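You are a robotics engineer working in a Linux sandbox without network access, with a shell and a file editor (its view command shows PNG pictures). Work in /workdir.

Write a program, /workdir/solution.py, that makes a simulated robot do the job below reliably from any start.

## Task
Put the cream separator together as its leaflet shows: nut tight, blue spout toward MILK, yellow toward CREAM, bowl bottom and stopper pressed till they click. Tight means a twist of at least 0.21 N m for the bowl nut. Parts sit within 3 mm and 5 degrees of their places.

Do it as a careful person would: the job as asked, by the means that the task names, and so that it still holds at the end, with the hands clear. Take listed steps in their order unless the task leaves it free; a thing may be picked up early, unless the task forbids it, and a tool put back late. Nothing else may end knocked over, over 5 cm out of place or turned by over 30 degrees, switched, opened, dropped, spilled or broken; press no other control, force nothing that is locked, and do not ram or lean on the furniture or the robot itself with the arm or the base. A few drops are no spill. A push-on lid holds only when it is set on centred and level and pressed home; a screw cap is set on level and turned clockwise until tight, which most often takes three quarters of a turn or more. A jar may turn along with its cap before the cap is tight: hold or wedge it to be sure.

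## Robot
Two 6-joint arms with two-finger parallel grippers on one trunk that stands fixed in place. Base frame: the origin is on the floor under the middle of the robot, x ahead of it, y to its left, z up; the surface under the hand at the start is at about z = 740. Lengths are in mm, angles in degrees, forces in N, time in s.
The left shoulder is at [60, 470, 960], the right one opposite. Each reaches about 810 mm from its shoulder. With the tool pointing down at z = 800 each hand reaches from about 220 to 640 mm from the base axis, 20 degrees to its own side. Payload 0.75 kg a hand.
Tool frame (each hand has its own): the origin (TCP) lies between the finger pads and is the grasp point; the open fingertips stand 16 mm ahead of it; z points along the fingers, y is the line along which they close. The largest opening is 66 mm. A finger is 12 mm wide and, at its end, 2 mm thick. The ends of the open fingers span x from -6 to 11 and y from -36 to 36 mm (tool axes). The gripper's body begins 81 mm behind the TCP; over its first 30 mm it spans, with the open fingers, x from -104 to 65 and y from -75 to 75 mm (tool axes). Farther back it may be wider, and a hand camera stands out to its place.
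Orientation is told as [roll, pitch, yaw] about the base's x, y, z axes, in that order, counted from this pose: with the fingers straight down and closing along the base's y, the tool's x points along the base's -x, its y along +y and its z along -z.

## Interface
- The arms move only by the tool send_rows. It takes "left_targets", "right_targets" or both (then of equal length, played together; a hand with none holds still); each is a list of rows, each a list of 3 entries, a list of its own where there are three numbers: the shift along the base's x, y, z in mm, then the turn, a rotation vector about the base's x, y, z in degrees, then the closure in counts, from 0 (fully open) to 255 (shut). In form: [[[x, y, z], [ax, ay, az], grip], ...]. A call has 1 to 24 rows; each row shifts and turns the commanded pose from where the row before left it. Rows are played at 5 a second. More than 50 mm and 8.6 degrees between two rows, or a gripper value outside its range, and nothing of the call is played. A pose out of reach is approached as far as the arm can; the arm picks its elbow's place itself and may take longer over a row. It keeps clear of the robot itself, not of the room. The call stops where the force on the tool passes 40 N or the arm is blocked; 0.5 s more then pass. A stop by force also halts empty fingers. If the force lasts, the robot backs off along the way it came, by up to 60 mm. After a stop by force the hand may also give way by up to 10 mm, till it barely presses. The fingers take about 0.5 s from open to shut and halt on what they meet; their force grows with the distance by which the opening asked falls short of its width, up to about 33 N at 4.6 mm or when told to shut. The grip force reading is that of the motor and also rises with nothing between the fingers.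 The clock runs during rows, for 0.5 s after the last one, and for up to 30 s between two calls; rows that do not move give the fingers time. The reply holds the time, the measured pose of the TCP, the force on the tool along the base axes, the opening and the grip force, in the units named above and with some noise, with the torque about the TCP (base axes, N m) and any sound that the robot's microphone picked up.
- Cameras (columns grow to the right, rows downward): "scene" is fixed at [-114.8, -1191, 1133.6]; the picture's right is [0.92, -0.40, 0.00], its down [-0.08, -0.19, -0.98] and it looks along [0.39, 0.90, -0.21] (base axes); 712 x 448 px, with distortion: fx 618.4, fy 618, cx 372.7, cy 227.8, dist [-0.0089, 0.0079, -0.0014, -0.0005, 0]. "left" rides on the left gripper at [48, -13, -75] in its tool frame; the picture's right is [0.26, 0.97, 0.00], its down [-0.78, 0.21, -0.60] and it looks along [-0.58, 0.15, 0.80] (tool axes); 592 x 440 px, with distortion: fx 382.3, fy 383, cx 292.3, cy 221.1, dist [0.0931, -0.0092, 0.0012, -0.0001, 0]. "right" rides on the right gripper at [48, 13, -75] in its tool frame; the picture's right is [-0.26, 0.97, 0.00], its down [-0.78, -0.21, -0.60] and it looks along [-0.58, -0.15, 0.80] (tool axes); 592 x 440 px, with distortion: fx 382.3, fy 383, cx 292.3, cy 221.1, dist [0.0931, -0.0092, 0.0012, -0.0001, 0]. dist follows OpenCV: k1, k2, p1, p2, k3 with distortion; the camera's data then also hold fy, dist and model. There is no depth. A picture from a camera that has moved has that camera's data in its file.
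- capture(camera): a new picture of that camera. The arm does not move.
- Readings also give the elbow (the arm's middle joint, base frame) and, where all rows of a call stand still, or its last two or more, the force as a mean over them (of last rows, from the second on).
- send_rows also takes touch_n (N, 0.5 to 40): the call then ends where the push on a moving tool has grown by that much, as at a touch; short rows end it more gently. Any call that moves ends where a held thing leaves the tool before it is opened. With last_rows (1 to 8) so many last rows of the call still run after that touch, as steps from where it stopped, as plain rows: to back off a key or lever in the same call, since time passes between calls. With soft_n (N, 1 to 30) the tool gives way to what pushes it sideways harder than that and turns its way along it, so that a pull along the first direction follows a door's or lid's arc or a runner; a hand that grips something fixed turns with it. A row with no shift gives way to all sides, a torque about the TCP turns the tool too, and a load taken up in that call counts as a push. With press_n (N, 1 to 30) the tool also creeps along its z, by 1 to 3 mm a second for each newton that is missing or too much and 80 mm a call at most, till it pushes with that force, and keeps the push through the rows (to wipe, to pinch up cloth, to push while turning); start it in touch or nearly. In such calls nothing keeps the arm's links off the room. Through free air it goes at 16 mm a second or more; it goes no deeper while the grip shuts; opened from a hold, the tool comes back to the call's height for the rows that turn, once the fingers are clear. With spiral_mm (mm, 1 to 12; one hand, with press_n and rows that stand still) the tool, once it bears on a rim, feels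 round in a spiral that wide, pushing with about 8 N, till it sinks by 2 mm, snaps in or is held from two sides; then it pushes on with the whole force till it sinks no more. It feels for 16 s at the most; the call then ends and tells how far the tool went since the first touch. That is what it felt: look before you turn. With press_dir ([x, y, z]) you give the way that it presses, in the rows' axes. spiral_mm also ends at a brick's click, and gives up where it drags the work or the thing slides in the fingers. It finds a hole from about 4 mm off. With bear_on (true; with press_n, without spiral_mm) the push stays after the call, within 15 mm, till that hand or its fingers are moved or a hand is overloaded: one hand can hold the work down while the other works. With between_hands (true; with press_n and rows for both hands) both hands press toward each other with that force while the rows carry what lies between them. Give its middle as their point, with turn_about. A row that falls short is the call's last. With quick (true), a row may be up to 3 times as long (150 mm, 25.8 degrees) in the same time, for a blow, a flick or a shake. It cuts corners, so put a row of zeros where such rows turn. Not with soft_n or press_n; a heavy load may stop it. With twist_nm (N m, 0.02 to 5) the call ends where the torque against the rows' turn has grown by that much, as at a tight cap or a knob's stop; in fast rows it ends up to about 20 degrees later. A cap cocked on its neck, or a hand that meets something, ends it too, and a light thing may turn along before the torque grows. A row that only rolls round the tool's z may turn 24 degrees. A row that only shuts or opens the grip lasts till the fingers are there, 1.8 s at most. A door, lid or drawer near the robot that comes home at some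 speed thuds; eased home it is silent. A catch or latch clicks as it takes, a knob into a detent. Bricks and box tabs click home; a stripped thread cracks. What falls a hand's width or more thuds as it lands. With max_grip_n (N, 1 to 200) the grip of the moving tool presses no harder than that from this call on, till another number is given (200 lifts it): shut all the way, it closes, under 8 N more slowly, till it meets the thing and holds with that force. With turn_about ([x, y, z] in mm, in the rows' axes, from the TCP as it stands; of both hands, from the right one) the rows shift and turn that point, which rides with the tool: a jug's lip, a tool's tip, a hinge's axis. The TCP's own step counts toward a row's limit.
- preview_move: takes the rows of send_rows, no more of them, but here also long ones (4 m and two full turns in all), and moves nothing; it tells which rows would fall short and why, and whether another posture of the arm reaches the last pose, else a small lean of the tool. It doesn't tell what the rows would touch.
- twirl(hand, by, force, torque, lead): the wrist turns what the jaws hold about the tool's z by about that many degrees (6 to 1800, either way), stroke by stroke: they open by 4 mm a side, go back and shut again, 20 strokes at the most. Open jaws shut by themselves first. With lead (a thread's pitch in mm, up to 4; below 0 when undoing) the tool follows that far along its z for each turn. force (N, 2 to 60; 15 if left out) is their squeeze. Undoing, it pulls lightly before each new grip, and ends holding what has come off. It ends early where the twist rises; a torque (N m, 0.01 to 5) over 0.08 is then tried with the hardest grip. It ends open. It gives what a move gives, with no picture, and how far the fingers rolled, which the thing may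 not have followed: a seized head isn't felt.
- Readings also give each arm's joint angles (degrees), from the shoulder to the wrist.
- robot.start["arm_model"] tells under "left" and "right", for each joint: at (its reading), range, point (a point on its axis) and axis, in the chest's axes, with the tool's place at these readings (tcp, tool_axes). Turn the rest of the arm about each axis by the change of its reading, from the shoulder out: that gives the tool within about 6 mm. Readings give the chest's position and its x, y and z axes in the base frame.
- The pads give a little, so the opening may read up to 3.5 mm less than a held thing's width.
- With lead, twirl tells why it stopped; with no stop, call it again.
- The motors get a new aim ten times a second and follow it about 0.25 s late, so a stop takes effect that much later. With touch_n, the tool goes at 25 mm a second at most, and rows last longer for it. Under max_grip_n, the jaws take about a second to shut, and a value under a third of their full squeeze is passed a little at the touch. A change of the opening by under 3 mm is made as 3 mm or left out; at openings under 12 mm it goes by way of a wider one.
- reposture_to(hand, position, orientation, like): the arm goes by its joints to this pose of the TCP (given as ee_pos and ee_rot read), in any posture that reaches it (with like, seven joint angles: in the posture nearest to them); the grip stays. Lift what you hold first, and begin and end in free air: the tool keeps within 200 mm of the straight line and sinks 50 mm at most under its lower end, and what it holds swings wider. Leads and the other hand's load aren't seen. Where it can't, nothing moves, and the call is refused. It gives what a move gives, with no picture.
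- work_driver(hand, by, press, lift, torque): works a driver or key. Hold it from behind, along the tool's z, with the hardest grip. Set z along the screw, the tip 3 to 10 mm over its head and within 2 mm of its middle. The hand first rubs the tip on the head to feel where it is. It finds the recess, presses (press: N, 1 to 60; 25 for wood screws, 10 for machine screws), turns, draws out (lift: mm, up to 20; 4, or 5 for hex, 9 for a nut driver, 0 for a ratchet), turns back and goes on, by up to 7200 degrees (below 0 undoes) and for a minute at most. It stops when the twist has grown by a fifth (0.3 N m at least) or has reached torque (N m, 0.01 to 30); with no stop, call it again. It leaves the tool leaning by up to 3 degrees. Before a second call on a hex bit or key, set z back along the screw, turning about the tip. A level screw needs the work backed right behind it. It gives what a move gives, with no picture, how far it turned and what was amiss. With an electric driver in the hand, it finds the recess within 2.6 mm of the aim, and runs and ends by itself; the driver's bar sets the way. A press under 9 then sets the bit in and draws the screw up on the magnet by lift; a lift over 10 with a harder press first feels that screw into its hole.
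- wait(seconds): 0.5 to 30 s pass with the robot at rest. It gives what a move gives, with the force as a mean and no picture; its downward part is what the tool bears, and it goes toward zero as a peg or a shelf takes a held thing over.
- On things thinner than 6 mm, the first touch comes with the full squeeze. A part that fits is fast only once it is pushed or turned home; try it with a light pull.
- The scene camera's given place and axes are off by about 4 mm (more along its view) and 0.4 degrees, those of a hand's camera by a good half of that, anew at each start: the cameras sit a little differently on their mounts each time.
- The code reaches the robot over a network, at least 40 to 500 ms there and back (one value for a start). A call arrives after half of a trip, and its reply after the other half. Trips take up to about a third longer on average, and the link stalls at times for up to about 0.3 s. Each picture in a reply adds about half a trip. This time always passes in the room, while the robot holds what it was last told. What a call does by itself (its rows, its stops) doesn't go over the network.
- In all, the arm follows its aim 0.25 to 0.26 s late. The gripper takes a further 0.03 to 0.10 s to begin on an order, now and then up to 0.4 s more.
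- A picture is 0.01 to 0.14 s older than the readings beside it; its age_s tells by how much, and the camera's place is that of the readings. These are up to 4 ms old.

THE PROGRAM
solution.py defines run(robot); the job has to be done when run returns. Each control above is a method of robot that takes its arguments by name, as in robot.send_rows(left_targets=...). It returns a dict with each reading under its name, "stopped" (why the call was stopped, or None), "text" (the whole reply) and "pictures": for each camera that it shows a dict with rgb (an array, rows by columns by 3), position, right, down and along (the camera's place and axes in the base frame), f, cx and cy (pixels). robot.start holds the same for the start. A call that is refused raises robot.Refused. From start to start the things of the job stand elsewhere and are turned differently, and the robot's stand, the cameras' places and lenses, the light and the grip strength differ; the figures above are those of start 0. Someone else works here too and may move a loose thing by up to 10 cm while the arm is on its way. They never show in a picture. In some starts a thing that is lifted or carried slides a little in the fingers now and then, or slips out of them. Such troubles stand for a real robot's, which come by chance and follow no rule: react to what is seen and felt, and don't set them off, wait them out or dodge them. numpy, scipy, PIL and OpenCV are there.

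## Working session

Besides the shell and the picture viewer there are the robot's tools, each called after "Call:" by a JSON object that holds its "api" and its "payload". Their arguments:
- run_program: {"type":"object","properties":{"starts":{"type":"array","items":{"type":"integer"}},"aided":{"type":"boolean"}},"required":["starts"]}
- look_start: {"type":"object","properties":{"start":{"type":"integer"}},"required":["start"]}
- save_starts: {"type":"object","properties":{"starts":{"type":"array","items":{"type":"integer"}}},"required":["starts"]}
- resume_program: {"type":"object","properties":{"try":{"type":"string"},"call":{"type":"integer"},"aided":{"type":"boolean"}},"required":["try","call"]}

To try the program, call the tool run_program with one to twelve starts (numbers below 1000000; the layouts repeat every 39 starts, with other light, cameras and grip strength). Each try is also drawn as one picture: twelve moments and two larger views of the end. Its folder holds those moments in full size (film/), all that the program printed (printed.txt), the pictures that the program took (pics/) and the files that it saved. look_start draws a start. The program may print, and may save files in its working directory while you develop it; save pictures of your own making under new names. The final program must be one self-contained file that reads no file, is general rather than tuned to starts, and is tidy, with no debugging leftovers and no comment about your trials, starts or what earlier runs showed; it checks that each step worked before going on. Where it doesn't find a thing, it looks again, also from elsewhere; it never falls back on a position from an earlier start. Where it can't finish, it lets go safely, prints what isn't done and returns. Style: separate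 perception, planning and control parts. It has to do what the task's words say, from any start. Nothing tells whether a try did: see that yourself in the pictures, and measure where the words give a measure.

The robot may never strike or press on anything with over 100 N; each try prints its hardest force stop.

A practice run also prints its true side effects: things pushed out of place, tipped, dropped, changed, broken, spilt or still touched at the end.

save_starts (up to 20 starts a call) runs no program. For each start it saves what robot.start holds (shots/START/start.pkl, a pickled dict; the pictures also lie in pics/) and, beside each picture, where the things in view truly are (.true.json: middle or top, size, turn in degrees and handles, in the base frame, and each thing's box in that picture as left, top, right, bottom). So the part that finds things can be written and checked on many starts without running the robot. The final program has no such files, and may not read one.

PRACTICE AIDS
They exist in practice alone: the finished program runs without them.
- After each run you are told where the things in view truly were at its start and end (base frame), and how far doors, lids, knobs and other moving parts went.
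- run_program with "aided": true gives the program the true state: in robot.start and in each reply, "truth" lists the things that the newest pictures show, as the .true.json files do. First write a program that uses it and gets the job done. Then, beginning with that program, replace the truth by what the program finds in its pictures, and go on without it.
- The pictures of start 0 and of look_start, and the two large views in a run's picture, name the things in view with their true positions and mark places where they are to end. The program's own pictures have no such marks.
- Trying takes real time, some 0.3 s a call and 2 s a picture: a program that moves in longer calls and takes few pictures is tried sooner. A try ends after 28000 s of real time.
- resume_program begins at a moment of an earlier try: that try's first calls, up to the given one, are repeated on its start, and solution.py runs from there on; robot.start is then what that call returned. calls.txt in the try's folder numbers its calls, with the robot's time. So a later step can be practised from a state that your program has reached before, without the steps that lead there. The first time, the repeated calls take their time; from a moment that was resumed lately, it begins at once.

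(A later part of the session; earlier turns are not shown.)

```bash
cd /workdir; cat src/00*.py 2>/dev/null; cat src/10_geometry.py; cat src/50_control.py; cat src/60_skills.py
```

```text
import itertools
from dataclasses import dataclass, field
from functools import cache, cached_property

import cv2
import numpy as np
from scipy import fft, ndimage, special
from scipy.spatial.transform import Rotation

DEG = np.pi / 180
UP = np.array([0.0, 0.0, 1.0])
TABLE = 740.0
HANDS = ("right", "left")


class Trouble(Exception):
    """A step did not work out; the text says what was seen or felt."""


# ======================================================================================
# Geometry: poses are 4 x 4 matrices in mm, angles are radians
# ======================================================================================

def unit(v):
    return v / np.maximum(np.linalg.norm(v, axis=-1, keepdims=True), 1e-12)


def turn(axis, angle):
    """Rotation about coordinate axis 0, 1 or 2; the angle may be an array."""
    angle = np.asarray(angle, float)
    i, j = (axis + 1) % 3, (axis + 2) % 3
    m = np.zeros(angle.shape + (4, 4))
    m[..., axis, axis] = m[..., 3, 3] = 1
    m[..., i, i] = m[..., j, j] = np.cos(angle)
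    m[..., j, i] = np.sin(angle)
    m[..., i, j] = -m[..., j, i]
    return m


def pose(position=(0, 0, 0), rotation=None):
    m = np.eye(4)
    m[:3, 3] = position
    if rotation is not None:
        m[:3, :3] = rotation[:3, :3]
    return m


def shift(x=0.0, y=0.0, z=0.0):
    return pose((x, y, z))


def from_rotvec(v):
    return Rotation.from_rotvec(v).as_matrix()


def to_rotvec(m):
    return Rotation.from_matrix(m[..., :3, :3]).as_rotvec()


def small_pose(twist):
    return pose(twist[:3], from_rotvec(twist[3:]))


def inverse(m):
    return np.linalg.inv(m)


def apply(m, points):
    return points @ np.swapaxes(m[..., :3, :3], -1, -2) + (m[:3, 3] if m.ndim == 2 else m[..., None, :3, 3])


def nudged(m, twist):
    """The pose shifted, and turned about its own origin, along the outer axes; the twist may be a stack."""
    twist = np.asarray(twist, float)
    moved = np.tile(m, twist.shape[:-1] + (1, 1))
    moved[..., :3, :3] = from_rotvec(twist[..., 3:]) @ m[:3, :3]
    moved[..., :3, 3] += twist[..., :3]
    return moved


def twist_grid(x=0, y=0, z=0, about_x=0, about_y=0, about_z=0):
    """All twists that combine the given values."""
    return np.stack(np.meshgrid(x, y, z, about_x, about_y, about_z), axis=-1).reshape(-1, 6).astype(float)


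def spread(across, up, tilt, spin=0.001):
    """The size of a twist's six parts, from mm and degrees."""
    return np.array([across, across, up, tilt * DEG, tilt * DEG, spin * DEG])


def steps(reach, step):
    return np.arange(-round(reach / step), round(reach / step) + 1) * step


def difference(a, b):
    """The twist that nudges b onto a."""
    return np.r_[a[:3, 3] - b[:3, 3], to_rotvec(a[:3, :3] @ b[:3, :3].T)]


def aimed(m, axis):
    """The pose turned the shortest way so that its z lies along the axis."""
    normal = np.cross(m[:3, 2], axis)
    angle = np.arctan2(np.linalg.norm(normal), m[:3, 2] @ axis)
    return nudged(m, np.r_[0, 0, 0, unit(normal) * angle])


def lean(m):
    return np.arccos(np.clip(m[2, 2], -1, 1))


def heading(v):
    return np.arctan2(v[1], v[0])


def wrap(angle):
    return (angle + np.pi) % (2 * np.pi) - np.pi


def orthonormal(m):
    u, _, v = np.linalg.svd(m)
    return u @ v


def pointing_down(yaw=0.0, tilt=0.0):
    """A hand that faces along yaw, with its fingers tilted from straight down towards that side."""
    return turn(2, yaw) @ turn(1, np.pi - tilt)


# ======================================================================================
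# Arm model
# ======================================================================================

FINGERTIPS = shift(4.0, 0.0, 16.0)


class ArmModel:
    """Kinematics of one arm: as its motors read it, and corrected by what its camera has seen.

    The hand frame has the tool's axes and its origin midway between the fingertips' ends. The errors are:
    shift (3) and tilt (2) of the arm's foot, joint zeros (6), sag of three joints, and the hand's seat (6).
    """

    SPREAD = np.r_[8, 8, 6, np.array([0.6, 0.6, 0.7, 1, 1, 2.5, 2.5, 2.5, 0.3, 0.3, 0.3]) * DEG,
                   0.7, 0.7, 0.7, np.full(3, 0.3 * DEG)]
    SAGGING = [1, 2, 4]

    def __init__(self, description, chest):
        points = np.array(description["point"]) + chest
        upper = points[3] - points[1]
        self.shoulder = points[1]
        self.upper = np.linalg.norm(upper)
        self.fore = np.linalg.norm(points[5] - points[3])
        self.tool = np.linalg.norm(description["tcp"] + chest - points[5])
        ahead = unit((points[5] - points[1]) * [1, 1, 0])
        self.crank = np.arctan2(upper @ ahead, upper[2]) - description["at"][1] * DEG
        self.limits = np.delete(np.array(description["range"]), 2, axis=0) * DEG
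        self.errors = np.zeros(len(self.SPREAD))

    def frames(self, q):
        """The frames of the six joints and of the tool, as read."""
        waist = pose(self.shoulder) @ turn(2, q[..., 0])
        shoulder = waist @ turn(1, q[..., 1])
        upper = shift(self.upper * np.sin(self.crank), 0, self.upper * np.cos(self.crank))
        elbow = shoulder @ upper @ turn(1, q[..., 2])
        forearm = elbow @ shift(z=self.fore) @ turn(2, q[..., 3])
        wrist = forearm @ turn(1, q[..., 4])
        flange = wrist @ turn(2, q[..., 5])
        return waist, shoulder, elbow, forearm, wrist, flange, flange @ shift(z=self.tool)

    def read_pose(self, q):
        return self.frames(q)[-1]

    def read_joints(self, tool):
        """Joint angles for tool poses, with the elbow up and the wrist bent down; NaN out of reach."""
        wrist = tool[..., :3, 3] - self.tool * tool[..., :3, 2] - self.shoulder
        out, span = np.hypot(wrist[..., 0], wrist[..., 1]), np.linalg.norm(wrist, axis=-1)
        slope = np.arctan2(out, wrist[..., 2])
        with np.errstate(invalid="ignore"):
            upper = slope - np.arccos((span ** 2 + self.upper ** 2 - self.fore ** 2) / (2 * span * self.upper))
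            fore = slope + np.arccos((span ** 2 + self.fore ** 2 - self.upper ** 2) / (2 * span * self.fore))
        waist = np.arctan2(wrist[..., 1], wrist[..., 0])
        m = turn(1, -fore) @ turn(2, -waist) @ tool
        return np.stack([waist, upper - self.crank, fore - upper + self.crank,
                         np.arctan2(m[..., 1, 2], m[..., 0, 2]), np.arccos(np.clip(m[..., 2, 2], -1, 1)),
                         np.arctan2(m[..., 2, 1], -m[..., 2, 0])], axis=-1)

    def _loads(self, q):
        """Gravity's torque on shoulder, elbow and wrist, each as a share of about its largest."""
        upper, fore = np.sin(q[..., 1] + self.crank), q[..., 1] + q[..., 2]
        hand = np.sin(fore) * np.cos(q[..., 4]) + np.cos(fore) * np.sin(q[..., 4]) * np.cos(q[..., 3])
        return np.stack([upper + 0.65 * np.sin(fore) + 0.15 * hand, np.sin(fore) + 0.25 * hand, hand], axis=-1)

    def _slack(self, q):
        slack = np.zeros(q.shape) + self.errors[5:11]
        slack[..., self.SAGGING] += self.errors[11:14] * self._loads(q)
        return slack

    def _ends(self):
        foot = pose(self.shoulder) @ small_pose(np.r_[self.errors[:5], 0]) @ pose(-self.shoulder)
        return foot, FINGERTIPS @ small_pose(self.errors[14:])

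    def hand_pose(self, q):
        """Where the hand truly is at these readings."""
        foot, seat = self._ends()
        return foot @ self.read_pose(q + self._slack(q)) @ seat

    def joints(self, hand):
        """The readings at which the hand is truly at these poses."""
        foot, seat = self._ends()
        q = self.read_joints(inverse(foot) @ hand @ inverse(seat))
        return q - self._slack(q)

    def joint_twists(self, q):
        """Per joint: the motion of the point at the base frame's origin, and the turn, per radian."""
        frames = self.frames(q)
        axes = np.stack([f[..., :3, k] for f, k in zip(frames, (2, 1, 1, 2, 1, 2))], axis=-2)
        points = np.stack([f[..., :3, 3] for f in frames[:6]], axis=-2)
        return np.concatenate([np.cross(points, axes), axes], axis=-1)

    def jacobian(self, q, point):
        twists = self.joint_twists(q)
        return np.c_[twists[:, :3] + np.cross(twists[:, 3:], point), twists[:, 3:]].T

    def error_twists(self, q):
        """The same for each of the model's errors, for a stack of postures."""
        joints, hand = self.joint_twists(q + self._slack(q)), self.hand_pose(q)
        twists = np.zeros((len(q), len(self.errors), 6))
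        twists[:, :3, :3] = np.eye(3)
        twists[:, 3:5] = np.c_[np.cross(self.shoulder, np.eye(3)[:2]), np.eye(3)[:2]]
        twists[:, 5:11] = joints
        twists[:, 11:14] = joints[:, self.SAGGING] * self._loads(q)[..., None]
        axes = np.swapaxes(hand[:, :3, :3], 1, 2)
        twists[:, 14:17, :3] = axes
        twists[:, 17:] = np.concatenate([np.cross(hand[:, None, :3, 3], axes), axes], axis=-1)
        return twists

    def room(self, q):
        """The least angle left to a joint's end, to the stretched elbow or to the straight wrist."""
        low, high = self.limits.T.copy()
        low[2], low[4] = self.crank + 8 * DEG, 8 * DEG
        return np.nan_to_num(np.minimum(q - low, high - q).min(axis=-1), nan=-1.0)


# ======================================================================================
# Control: one arm
# ======================================================================================

class Link:
    """The line to the robot; keeps the newest readings."""

    def __init__(self, robot):
        self.robot = robot
        self.readings = robot.start

    def call(self, control, **arguments):
        try:
            reply = getattr(self.robot, control)(**arguments)
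        except self.robot.Refused as refusal:
            raise Trouble(f"the robot refused {control}: {refusal}") from refusal
        if "time_s" in reply:
            self.readings = reply
        return reply


class Arm:
    """Moves one hand to true poses.

    A joint only starts once its command leads it by its friction band. The arm keeps count of each joint's lead,
    adds the band in the direction of travel, and learns the bands from where the joints come to rest.
    """

    BAND = np.array([0.18, 0.85, 0.6, 0.3, 0.3, 0.35]) * DEG
    SCATTER = np.array([0.05, 0.12, 0.15, 0.1, 0.12, 0.1]) * DEG
    STILL = np.array([0.015, 0.02, 0.03, 0.06, 0.05, 0.15]) * DEG
    FULL_OPENING = 66.0

    def __init__(self, link, side):
        start = link.robot.start
        self.link, self.side = link, side
        self.model = ArmModel(start["arm_model"][side], np.array(start["chest position"]))
        self.grip = 0
        self.q = self._read_joints()
        self.lead = np.zeros(6)
        self.band = self.BAND.copy()
        self.doubt = np.array([np.diag([(0.4 * DEG) ** 2, (0.3 * b) ** 2]) for b in self.band])

    def reading(self, name):
        return self.link.readings[f"{self.side}_{name}"]

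    def read_pose(self):
        rotation = Rotation.from_euler("xyz", self.reading("ee_rot"), degrees=True).as_matrix()
        return pose(self.reading("ee_pos"), rotation) @ pointing_down()

    def _read_joints(self):
        return self.model.read_joints(self.read_pose())

    @property
    def pose(self):
        return self.model.hand_pose(self.q)

    @property
    def opening(self):
        return self.reading("opening")

    def refresh(self):
        """Takes in what the joints have crept since this arm's last call."""
        q = self._read_joints()
        self.lead -= wrap(q - self.q)
        self.q = q

    def _rows(self, commands):
        """Rows that take the command from where it stands through these joint angles."""
        tools = self.model.read_pose(np.vstack([self.q + self.lead, commands]))
        rows = []
        for before, after in zip(tools, tools[1:]):
            step = difference(after, before) / [1, 1, 1, DEG, DEG, DEG]
            count = int(max(np.linalg.norm(step[:3]) / 48, np.linalg.norm(step[3:]) / 8.3)) + 1
            rows += [[(step[:3] / count).tolist(), (step[3:] / count).tolist(), self.grip]] * count
        return rows

    def command(self, commands, **options):
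        """Plays joint commands as they are. Returns why the arm stopped early, or None."""
        rows, stop = self._rows(commands), None
        for first in range(0, len(rows), 24):
            reply = self.link.call("send_rows", **{self.side + "_targets": rows[first:first + 24]}, **options)
            stop = reply["stopped"] or next((str(reply[key]) for key in reply if "out of reach" in key), None)
            if stop:
                self.lose_count()
                return stop
        self.q = self._read_joints()
        self.lead = wrap(commands[-1] - self.q)
        return None

    def lose_count(self):
        """After a stop, or a move that the robot made by itself, the command's place is not known."""
        self.q = self._read_joints()
        self.lead = np.zeros(6)
        self.doubt[:, 0, 0] += (1.5 * DEG) ** 2

    def follow(self, path, free=True):
        """Runs through joint angles. With free, nothing but friction is taken to hold the joints back."""
        self.refresh()
        start, lead, mark = self.q, self.lead.copy(), self.q.copy()
        way, since, commands = np.zeros(6), self.q.copy(), []
        for q in path:
            moves = np.abs(q - mark) > self.STILL
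            new_way = np.where(moves, np.sign(q - mark), way)
            since = np.where(new_way != way, mark, since)
            way, mark = new_way, np.where(moves, q, mark)
            pushing = way * np.clip(way * lead, self.band, self.band + (3 * self.SCATTER if free else np.inf))
            lead = np.where(moves, pushing, lead)
            commands.append(mark + lead)
        stop = self.command(np.array(commands))
        if free and not stop:
            self._learn(start, way, sliding=way * (self.q - since) > 3 * self.SCATTER)
        return stop

    def _learn(self, start, way, sliding):
        """A joint that has just slid trails its command by its band: a Kalman step for lead and band."""
        self.doubt[:, 0, 0] += (0.3 * self.BAND * min(np.abs(self.q - start).max() / (20 * DEG), 1) + 0.02 * DEG) ** 2
        self.doubt[:, 1, 1] += (0.03 * self.BAND) ** 2
        for j in np.flatnonzero(sliding):
            row = np.array([1.0, -way[j]])
            gain = self.doubt[j] @ row / (row @ self.doubt[j] @ row + self.SCATTER[j] ** 2)
            state = np.array([self.lead[j], self.band[j]])
            self.lead[j], self.band[j] = state - gain * (row @ state)
            self.doubt[j] -= np.outer(gain, row @ self.doubt[j])
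        self.band = np.clip(self.band, 0.3 * self.BAND, 3 * self.BAND)

    @staticmethod
    def _shares(count):
        """Shares of a way in even steps that shorten at the end."""
        steps = np.r_[np.ones(count - 1), 0.65, 0.35] if count > 1 else np.ones(1)
        return np.cumsum(steps) / steps.sum()

    def line(self, goal, step=25.0, free=True):
        """A straight move of the hand."""
        self.refresh()
        start = self.pose
        way = difference(goal, start)
        count = int(max(np.linalg.norm(way[:3]) / step, np.linalg.norm(way[3:]) / (5 * DEG))) + 1
        path = self.model.joints(np.array([nudged(start, way * s) for s in self._shares(count)]))
        if np.isnan(path).any():
            raise Trouble(f"the {self.side} arm can't reach along that line")
        return self.follow(path, free)

    def settle(self, goal, tolerance=0.5, tries=4):
        """A straight move, repeated until the fingertips are within the tolerance of the goal."""
        for _ in range(tries):
            stop = self.line(goal)
            if stop or np.linalg.norm(difference(goal, self.pose)[:3]) < tolerance:
                break
        return stop

    def swing(self, postures):
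        """A move through postures, straight in joint space from each to the next."""
        self.refresh()
        path, last = [], self.q
        for q in postures:
            way = difference(self.model.read_pose(q), self.model.read_pose(last))
            count = int(max(np.linalg.norm(way[:3]) / 32, np.linalg.norm(way[3:]) / (6.5 * DEG),
                            np.abs(q - last).max() / (7 * DEG))) + 1
            path += [last + (q - last) * s for s in self._shares(count)]
            last = q
        return self.follow(path)

    def set_opening(self, opening, **options):
        self.refresh()
        self.grip = int(np.clip(round(255 * (1 - opening / self.FULL_OPENING)), 0, 255))
        return self.command(np.array([self.q + self.lead]), **options)


# ======================================================================================
# Control: looking, fetching and fitting
# ======================================================================================

class Worker:
    """Both arms with their cameras, and what they know of the table."""

    SURVEY = {"right": ((330, -520), (570, -500), (570, -290), (330, -310), (330, -100), (570, -90)),
              "left": ((330, 260), (600, 300), (540, 170), (570, 0), (330, 50))}

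    def __init__(self, robot):
        self.link = Link(robot)
        self.arms = {side: Arm(self.link, side) for side in HANDS}
        self.cameras = {side: Camera(arm.model, robot.start["pictures"][side], arm.read_pose())
                        for side, arm in self.arms.items()}
        self.scene = Scene(list(self.cameras.values()))
        self.side = "right"
        self.load = None
        self.milk = None

    @property
    def arm(self):
        return self.arms[self.side]

    @property
    def planner(self):
        return Planner(self.cameras, self.scene.things + self.scene.fixtures)

    @property
    def base(self):
        return self.scene.all_of("base")[0]

    # ---------------------------------------------------------------- moving

    def travel(self, q):
        arm = self.arm
        arm.refresh()
        stop = arm.swing(self.planner.route(self.side, arm.q, q, arm.opening, self.load))
        if stop:
            raise Trouble(f"the {self.side} arm was stopped on its way: {stop}")

    def park(self):
        model = self.arm.model
        outwards = 15 * DEG * np.sign(model.shoulder[1])
        self.travel(model.joints(pose(model.shoulder + [250, 250 * outwards, 10], pointing_down(outwards))))

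    def use(self, side):
        """Takes the other arm out of the way first."""
        if side != self.side:
            self.park()
            self.side = side

    # ---------------------------------------------------------------- looking

    def picture(self):
        data = self.link.call("capture", camera=self.side)["pictures"][self.side]
        return Picture.read(self.cameras[self.side], data, self.arm.opening)

    def held_thing(self, picture):
        kind, in_hand = self.load
        return Thing(kind, self.arm.model.hand_pose(picture.q) @ in_hand, None)

    def look(self):
        """A picture that refines the scene. Returns it, and the things that it shows to be gone."""
        picture = self.picture()
        gone = self.scene.check(picture, [self.held_thing(picture)] if self.load else [])
        self.scene.adjust()
        return picture, gone

    def go_see(self, point, distance, sides=HANDS, shun=()):
        view = self.planner.view({side: self.arms[side].q for side in sides}, point, distance, shun)
        if view is None:
            return False
        self.use(view[0])
        self.travel(view[1])
        return True

    def survey(self):
        self.scene.fixtures = [Thing("leaflet", shift(600, y, TABLE), None) for y in (-430, 0, 430)]
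        pictures = []
        self.side = "left"
        for side, spots in self.SURVEY.items():
            own = [self.picture() for spot in spots if self.go_see(np.r_[spot, TABLE], 310, [side])]
            self.cameras[side].find_mount(own)
            pictures += own
        self.scene.survey(pictures)
        self.pictures = pictures
        self.base.placed = True
        self.milk = milk_heading(self.base, pictures)
        self.scene.fixtures = [find_leaflet(self.base, pictures)]
        self.scene.fixtures += [Thing("rest", pose(ring.place * [1, 1, 0] + TABLE * UP), None)
                                for ring in self.scene.all_of("ring")]

    # ---------------------------------------------------------------- fetching

    def take(self, thing, carry):
        grip = GRIPS[thing.kind]
        self.use(carry.side)
        arm = self.arm
        self.travel(arm.model.joints(thing.pose @ carry.pick @ shift(z=-APPROACH)))
        picture, gone = self.look()
        if thing in gone:
            raise Trouble("it has moved")
        arm.set_opening(grip.wide)
        goal = thing.pose @ carry.pick
        for back in (18, 6):
            arm.line(goal @ shift(z=-back))
        arm.settle(goal)
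        note("at grip", miss=difference(arm.pose, goal))
        arm.set_opening(0)
        note("closed", miss=difference(arm.pose, goal), opening=arm.opening, width=grip.width)
        self.scene.remove(thing)
        self.load = thing.kind, inverse(arm.pose) @ thing.pose
        arm.line(shift(z=20) @ goal)
        self.inspect()

    def inspect(self):
        """Finds how the load lies in the hand."""
        picture = self.picture()
        held = self.held_thing(picture)
        seen = picture.fit(held.shape, held.pose, spread(3, 3, 4, 0.01), twist_grid(*[steps(3, 0.75)] * 3), edges=False)
        note("in hand", support=seen.support, share=seen.share, moved=axis_difference(seen.pose, held.pose),
             opening=self.arm.opening, draw=(picture, [(held.shape, seen.pose)]))
        self.load = held.kind, seen.in_hand

    def hand_for(self, at):
        return at @ inverse(self.load[1])
```

```bash
cd /workdir; cat src/15_shapes.py; cat src/35_job.py
```

```text
# ======================================================================================
# The parts' shapes
# ======================================================================================

def top_edges(block):
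    """The two long edges and the outer end of a block's top."""
    x0, x1, y0, y1, _, top0, top1 = block
    corners = [(x0, y0, top0), (x1, y0, top1), (x1, y1, top1), (x0, y1, top0)]
    return list(zip(corners, corners[1:]))


class Shape:
    """A body of revolution about z, with blocks that stand out from it.

    The outline runs (radius, height) up the inside and down the outside. Soft corners show no edge in a picture.
    A block is (from x, to x, from y, to y, bottom, top at the first x, top at the second x).
    """

    def __init__(self, outline=(), soft=(), blocks=(), edges=()):
        self.outline = np.array(list(outline) + list(outline[:1]), float).reshape(-1, 2)
        self.rims = [corner for corner in outline if corner[0] > 0 and corner not in soft]
        self.blocks = list(blocks)
        self.edges = np.array(list(edges) + [e for block in blocks for e in top_edges(block)], float)
        self.radius = max([r for r, _ in outline] + [np.hypot(b[1], b[3]) for b in blocks], default=0.0)
        self.height = max([z for _, z in outline] + [b[5] for b in blocks], default=0.0)

    def hides(self, points, eye):
        """Whether the round body lies between each point and the eye."""
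        ray = unit(eye - points)
        start, run = self.outline[:-1], np.diff(self.outline, axis=0)
        flat = run[:, 1] == 0
        aa, ab, bb = ((u[:, :2] * v[:, :2]).sum(1, keepdims=True)
                      for u, v in ((ray, ray), (ray, points), (points, points)))
        slope = run[:, 0] / np.where(flat, 1, run[:, 1])
        radius, growth = start[:, 0] + slope * (points[:, 2:] - start[:, 1]), slope * ray[:, 2:]
        a, b, c = aa - growth ** 2, ab - radius * growth, bb - radius ** 2
        with np.errstate(all="ignore"):
            t = (start[:, 1] - points[:, 2:]) / ray[:, 2:]
            share = (np.sqrt(aa * t * t + 2 * ab * t + bb) - start[:, 0]) / run[:, 0]
            hit = flat & (t > 0.6) & (share > 0) & (share < 1)
            root = np.sqrt(b * b - a * c)
            for t in ((root - b) / a, (-root - b) / a):
                share = (points[:, 2:] + t * ray[:, 2:] - start[:, 1]) / run[:, 1]
                hit |= ~flat & (t > 0.6) & (share > 0) & (share < 1) & (root > 0.5 * np.abs(a))
        return hit.any(axis=1)

    def contour(self, eye, step, rims=True, edges=True):
        """Points and directions, about a step apart, of the edges that show from the eye."""
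        points, directions, lines = [np.zeros((0, 3))], [np.zeros((0, 3))], list(self.edges) if edges else []
        if rims:
            for r, z in self.rims:
                angles = np.linspace(0, 2 * np.pi, max(12, int(2 * np.pi * r / step)), endpoint=False)
                points.append(np.c_[r * np.cos(angles), r * np.sin(angles), np.full(len(angles), z)])
                directions.append(np.c_[-np.sin(angles), np.cos(angles), 0 * angles])
            for (r0, z0), (r1, z1) in zip(self.outline, self.outline[1:]):
                if z0 - z1 > 2:
                    grazing = (r0 + (r1 - r0) * (eye[2] - z0) / (z1 - z0)) / max(np.hypot(*eye[:2]), 1e-6)
                    if abs(grazing) < 1:
                        lines += [apply(turn(2, heading(eye) + side * np.arccos(grazing)),
                                        np.array([[r0, 0, z0], [r1, 0, z1]])) for side in (-1, 1)]
        for a, b in lines:
            count = max(2, int(np.linalg.norm(b - a) / step))
            points.append(a + (np.arange(count)[:, None] + 0.5) / count * (b - a))
            directions.append(np.tile(unit(b - a), (count, 1)))
        points, directions = np.vstack(points), np.vstack(directions)
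        seen = ~self.hides(points, eye)
        return points[seen], directions[seen]

    def distance(self, points):
        """How far points are from the body; below zero inside it."""
        nearest = np.full(points.shape[:-1], np.inf)
        if len(self.outline):
            place = np.stack([np.hypot(points[..., 0], points[..., 1]), points[..., 2] + self.MARGIN])
            cells = np.clip(np.rint(place / self.CELL).astype(int).T, 0, np.array(self._field.shape) - 1).T
            nearest = self._field[cells[0], cells[1]] + np.abs(place - cells * self.CELL).max(axis=0)
        for x0, x1, y0, y1, bottom, *tops in self.blocks:
            corners = np.array([[x0, y0, bottom], [x1, y1, max(tops)]])
            beyond = np.maximum(corners.min(axis=0) - points, points - corners.max(axis=0))
            nearest = np.minimum(nearest, np.linalg.norm(np.maximum(beyond, 0), axis=-1)
                                 + np.minimum(beyond.max(axis=-1), 0))
        return nearest

    CELL, MARGIN = 0.25, 40.0

    @cached_property
    def _field(self):
        solid = np.zeros((int((self.radius + self.MARGIN) / self.CELL),
                          int((self.height + 2 * self.MARGIN) / self.CELL)), np.uint8)
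        cv2.fillPoly(solid, [np.rint((self.outline[:, ::-1] + [self.MARGIN, 0]) / self.CELL).astype(np.int32)], 1)
        return self.CELL * (ndimage.distance_transform_edt(1 - solid) - ndimage.distance_transform_edt(solid))


def spout_shape(height):
    return Shape([(51.5, height - 11), (45.8, height - 11), (45.8, height), (49.1, height), (50.1, height - 7),
                  (54.9, height - 7), (54.9, 0), (51.5, 0)],
                 blocks=[(55, 102, -11, 11, height - 35, height - 15, height - 20)])


SHAPES = {
    "base": Shape([(0, 83), (3, 83), (5.7, 78.8), (5.7, 68.9), (11.9, 68.9), (11.9, 66), (48, 66), (50.1, 61.7),
                   (50.1, 57.9), (55.9, 57.9), (55.9, 51.9), (49.9, 51.9), (49.9, 8), (59.9, 8), (59.9, 0), (0, 0)],
                  soft=[(50.1, 61.7)], blocks=[(60, 78, -12, 12, 0, 6, 6), (-60, -78, -12, 12, 0, 6, 6)]),
    "bottom": Shape([(0, 92), (4.9, 92), (5.8, 89), (5.8, 76.2), (8, 76.2), (9.9, 72), (9.9, 35), (13.5, 35),
                     (13.5, 19), (35.8, 19), (37.7, 16), (37.7, 8), (43, 8), (43, 0), (0, 0)]),
    "ring": Shape([(38.3, 0), (38.3, 4.8), (43.4, 4.8), (43.4, 0)]),
    "disc": Shape([(10.4, 14), (10.4, 22), (13.5, 22), (13.5, 14), (17, 14), (32.9, 0), (30.8, 0)]),
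    "hood": Shape([(10.6, 57), (10.6, 65), (18, 65), (18, 54.3), (41.9, 33.9), (41.9, 0), (38.6, 0), (38.6, 31)]),
    "nut": Shape([(6.1, 0), (6.1, 14), (15.8, 14), (15.8, 0)]),
    "blue": spout_shape(65),
    "yellow": spout_shape(53),
    "chamber": Shape([(4.7, 0), (4.7, 12.9), (25.4, 12.9), (25.4, 39), (27.1, 39), (28.5, 12.9), (55, 12.9), (55, 0)]),
    "float": Shape([(0, 24), (5.9, 24), (5.9, 9.7), (22, 9.7), (22, 0), (0, 0)]),
    "can": Shape([(6.4, 0), (6.4, 26.5), (8.9, 29.8), (11, 29.8), (11, 15.8), (39.9, 15.8), (62.4, 41), (62.4, 78),
                  (64.9, 78), (64.9, 42.9), (42.6, 15.4), (34.1, 11), (34.1, 0)],
                 soft=[(62.4, 41), (64.9, 42.9), (42.6, 15.4)]),
    "stopper": Shape([(0, 88), (7.8, 88), (9.2, 86.5), (9.2, 68), (4, 68), (4, 19), (10.7, 19), (10.7, 15.7),
                      (6, 15.7), (6, 3), (4.5, 0), (0, 0)], soft=[(9.2, 86.5), (6, 3)]),
    "holder": Shape([(6.6, 0), (6.6, 22), (24, 22), (24, 0)]),
    "leaflet": Shape(blocks=[(15 * k, 195, -215, 215, 0, 30 * k + 25, 30 * k + 25) for k in range(9)]),
    "rest": Shape([(0, 8), (60, 8), (60, 0), (0, 0)]),
}


def finger_shape(opening):
    """The fingers' edges that stand out against the background, in the hand frame."""
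    edges = np.array([[(5.4, 2.9, -1.5), (11.8, 15.9, -32.7)], [(2.9, 0, 0), (-4.1, -0.1, -0.3)],
                      [(-5.7, 0.2, -3), (-24.5, 5.4, -55)]]) + [0, opening / 2, 0]
    return Shape(edges=[edge * [1, side, 1] for side in (-1, 1) for edge in edges])


def finger_corners(opening):
    """For each finger, the corners of its tip and of its root, in the hand frame."""
    tip = [(-4.6, 0, 0), (4.6, 0, 0), (4.6, 2, 0), (-4.6, 2, 0)]
    root = [(-26.7, 6, -61), (18.6, 0, -66), (18.6, 29.8, -66), (-26.7, 25, -61)]
    return np.array([(np.array([tip, root]) + [0, opening / 2, 0]) * [1, side, 1] for side in (-1, 1)])


# ======================================================================================
# Planning: the leaflet's steps
# ======================================================================================

@dataclass(frozen=True)
class Step:
    """A part, the height of its foot above the table when it is home, and that at which it begins to fit closely."""
    name: str
    kind: str
    seat: float
    entry: float
    drop: float = 0.0


STEPS = (
    Step("bowl bottom", "bottom", 69, 83),
    Step("rubber ring", "ring", 77, 89, drop=10.5),
    Step("first steel disc", "disc", 90, 133),
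    Step("second steel disc", "disc", 98, 133),
    Step("third steel disc", "disc", 106, 133),
    Step("brass disc", "disc", 114, 133),
    Step("bowl hood", "hood", 82, 90),
    Step("bowl nut", "nut", 147, 161),
    Step("blue spout", "blue", 58, 67),
    Step("yellow spout", "yellow", 116, 123),
    Step("float chamber", "chamber", 162, 169),
    Step("float", "float", 175, 201),
    Step("milk can", "can", 188, 201),
    Step("stopper", "stopper", 203, 218),
)


def seat_of(step, base, milk):
    """The goal of a step's part on the base, whose label points to MILK along the heading milk."""
    earlier = STEPS[:STEPS.index(step)]
    top = max([base.shape.height] + [other.seat + SHAPES[other.kind].height for other in earlier])
    at = pose(base.place + (step.seat + step.drop) * UP, turn(2, milk + np.pi * (step.kind == "yellow")))
    return Goal(at, top + 14 - step.seat - step.drop, keyed=bool(SHAPES[step.kind].blocks))
```

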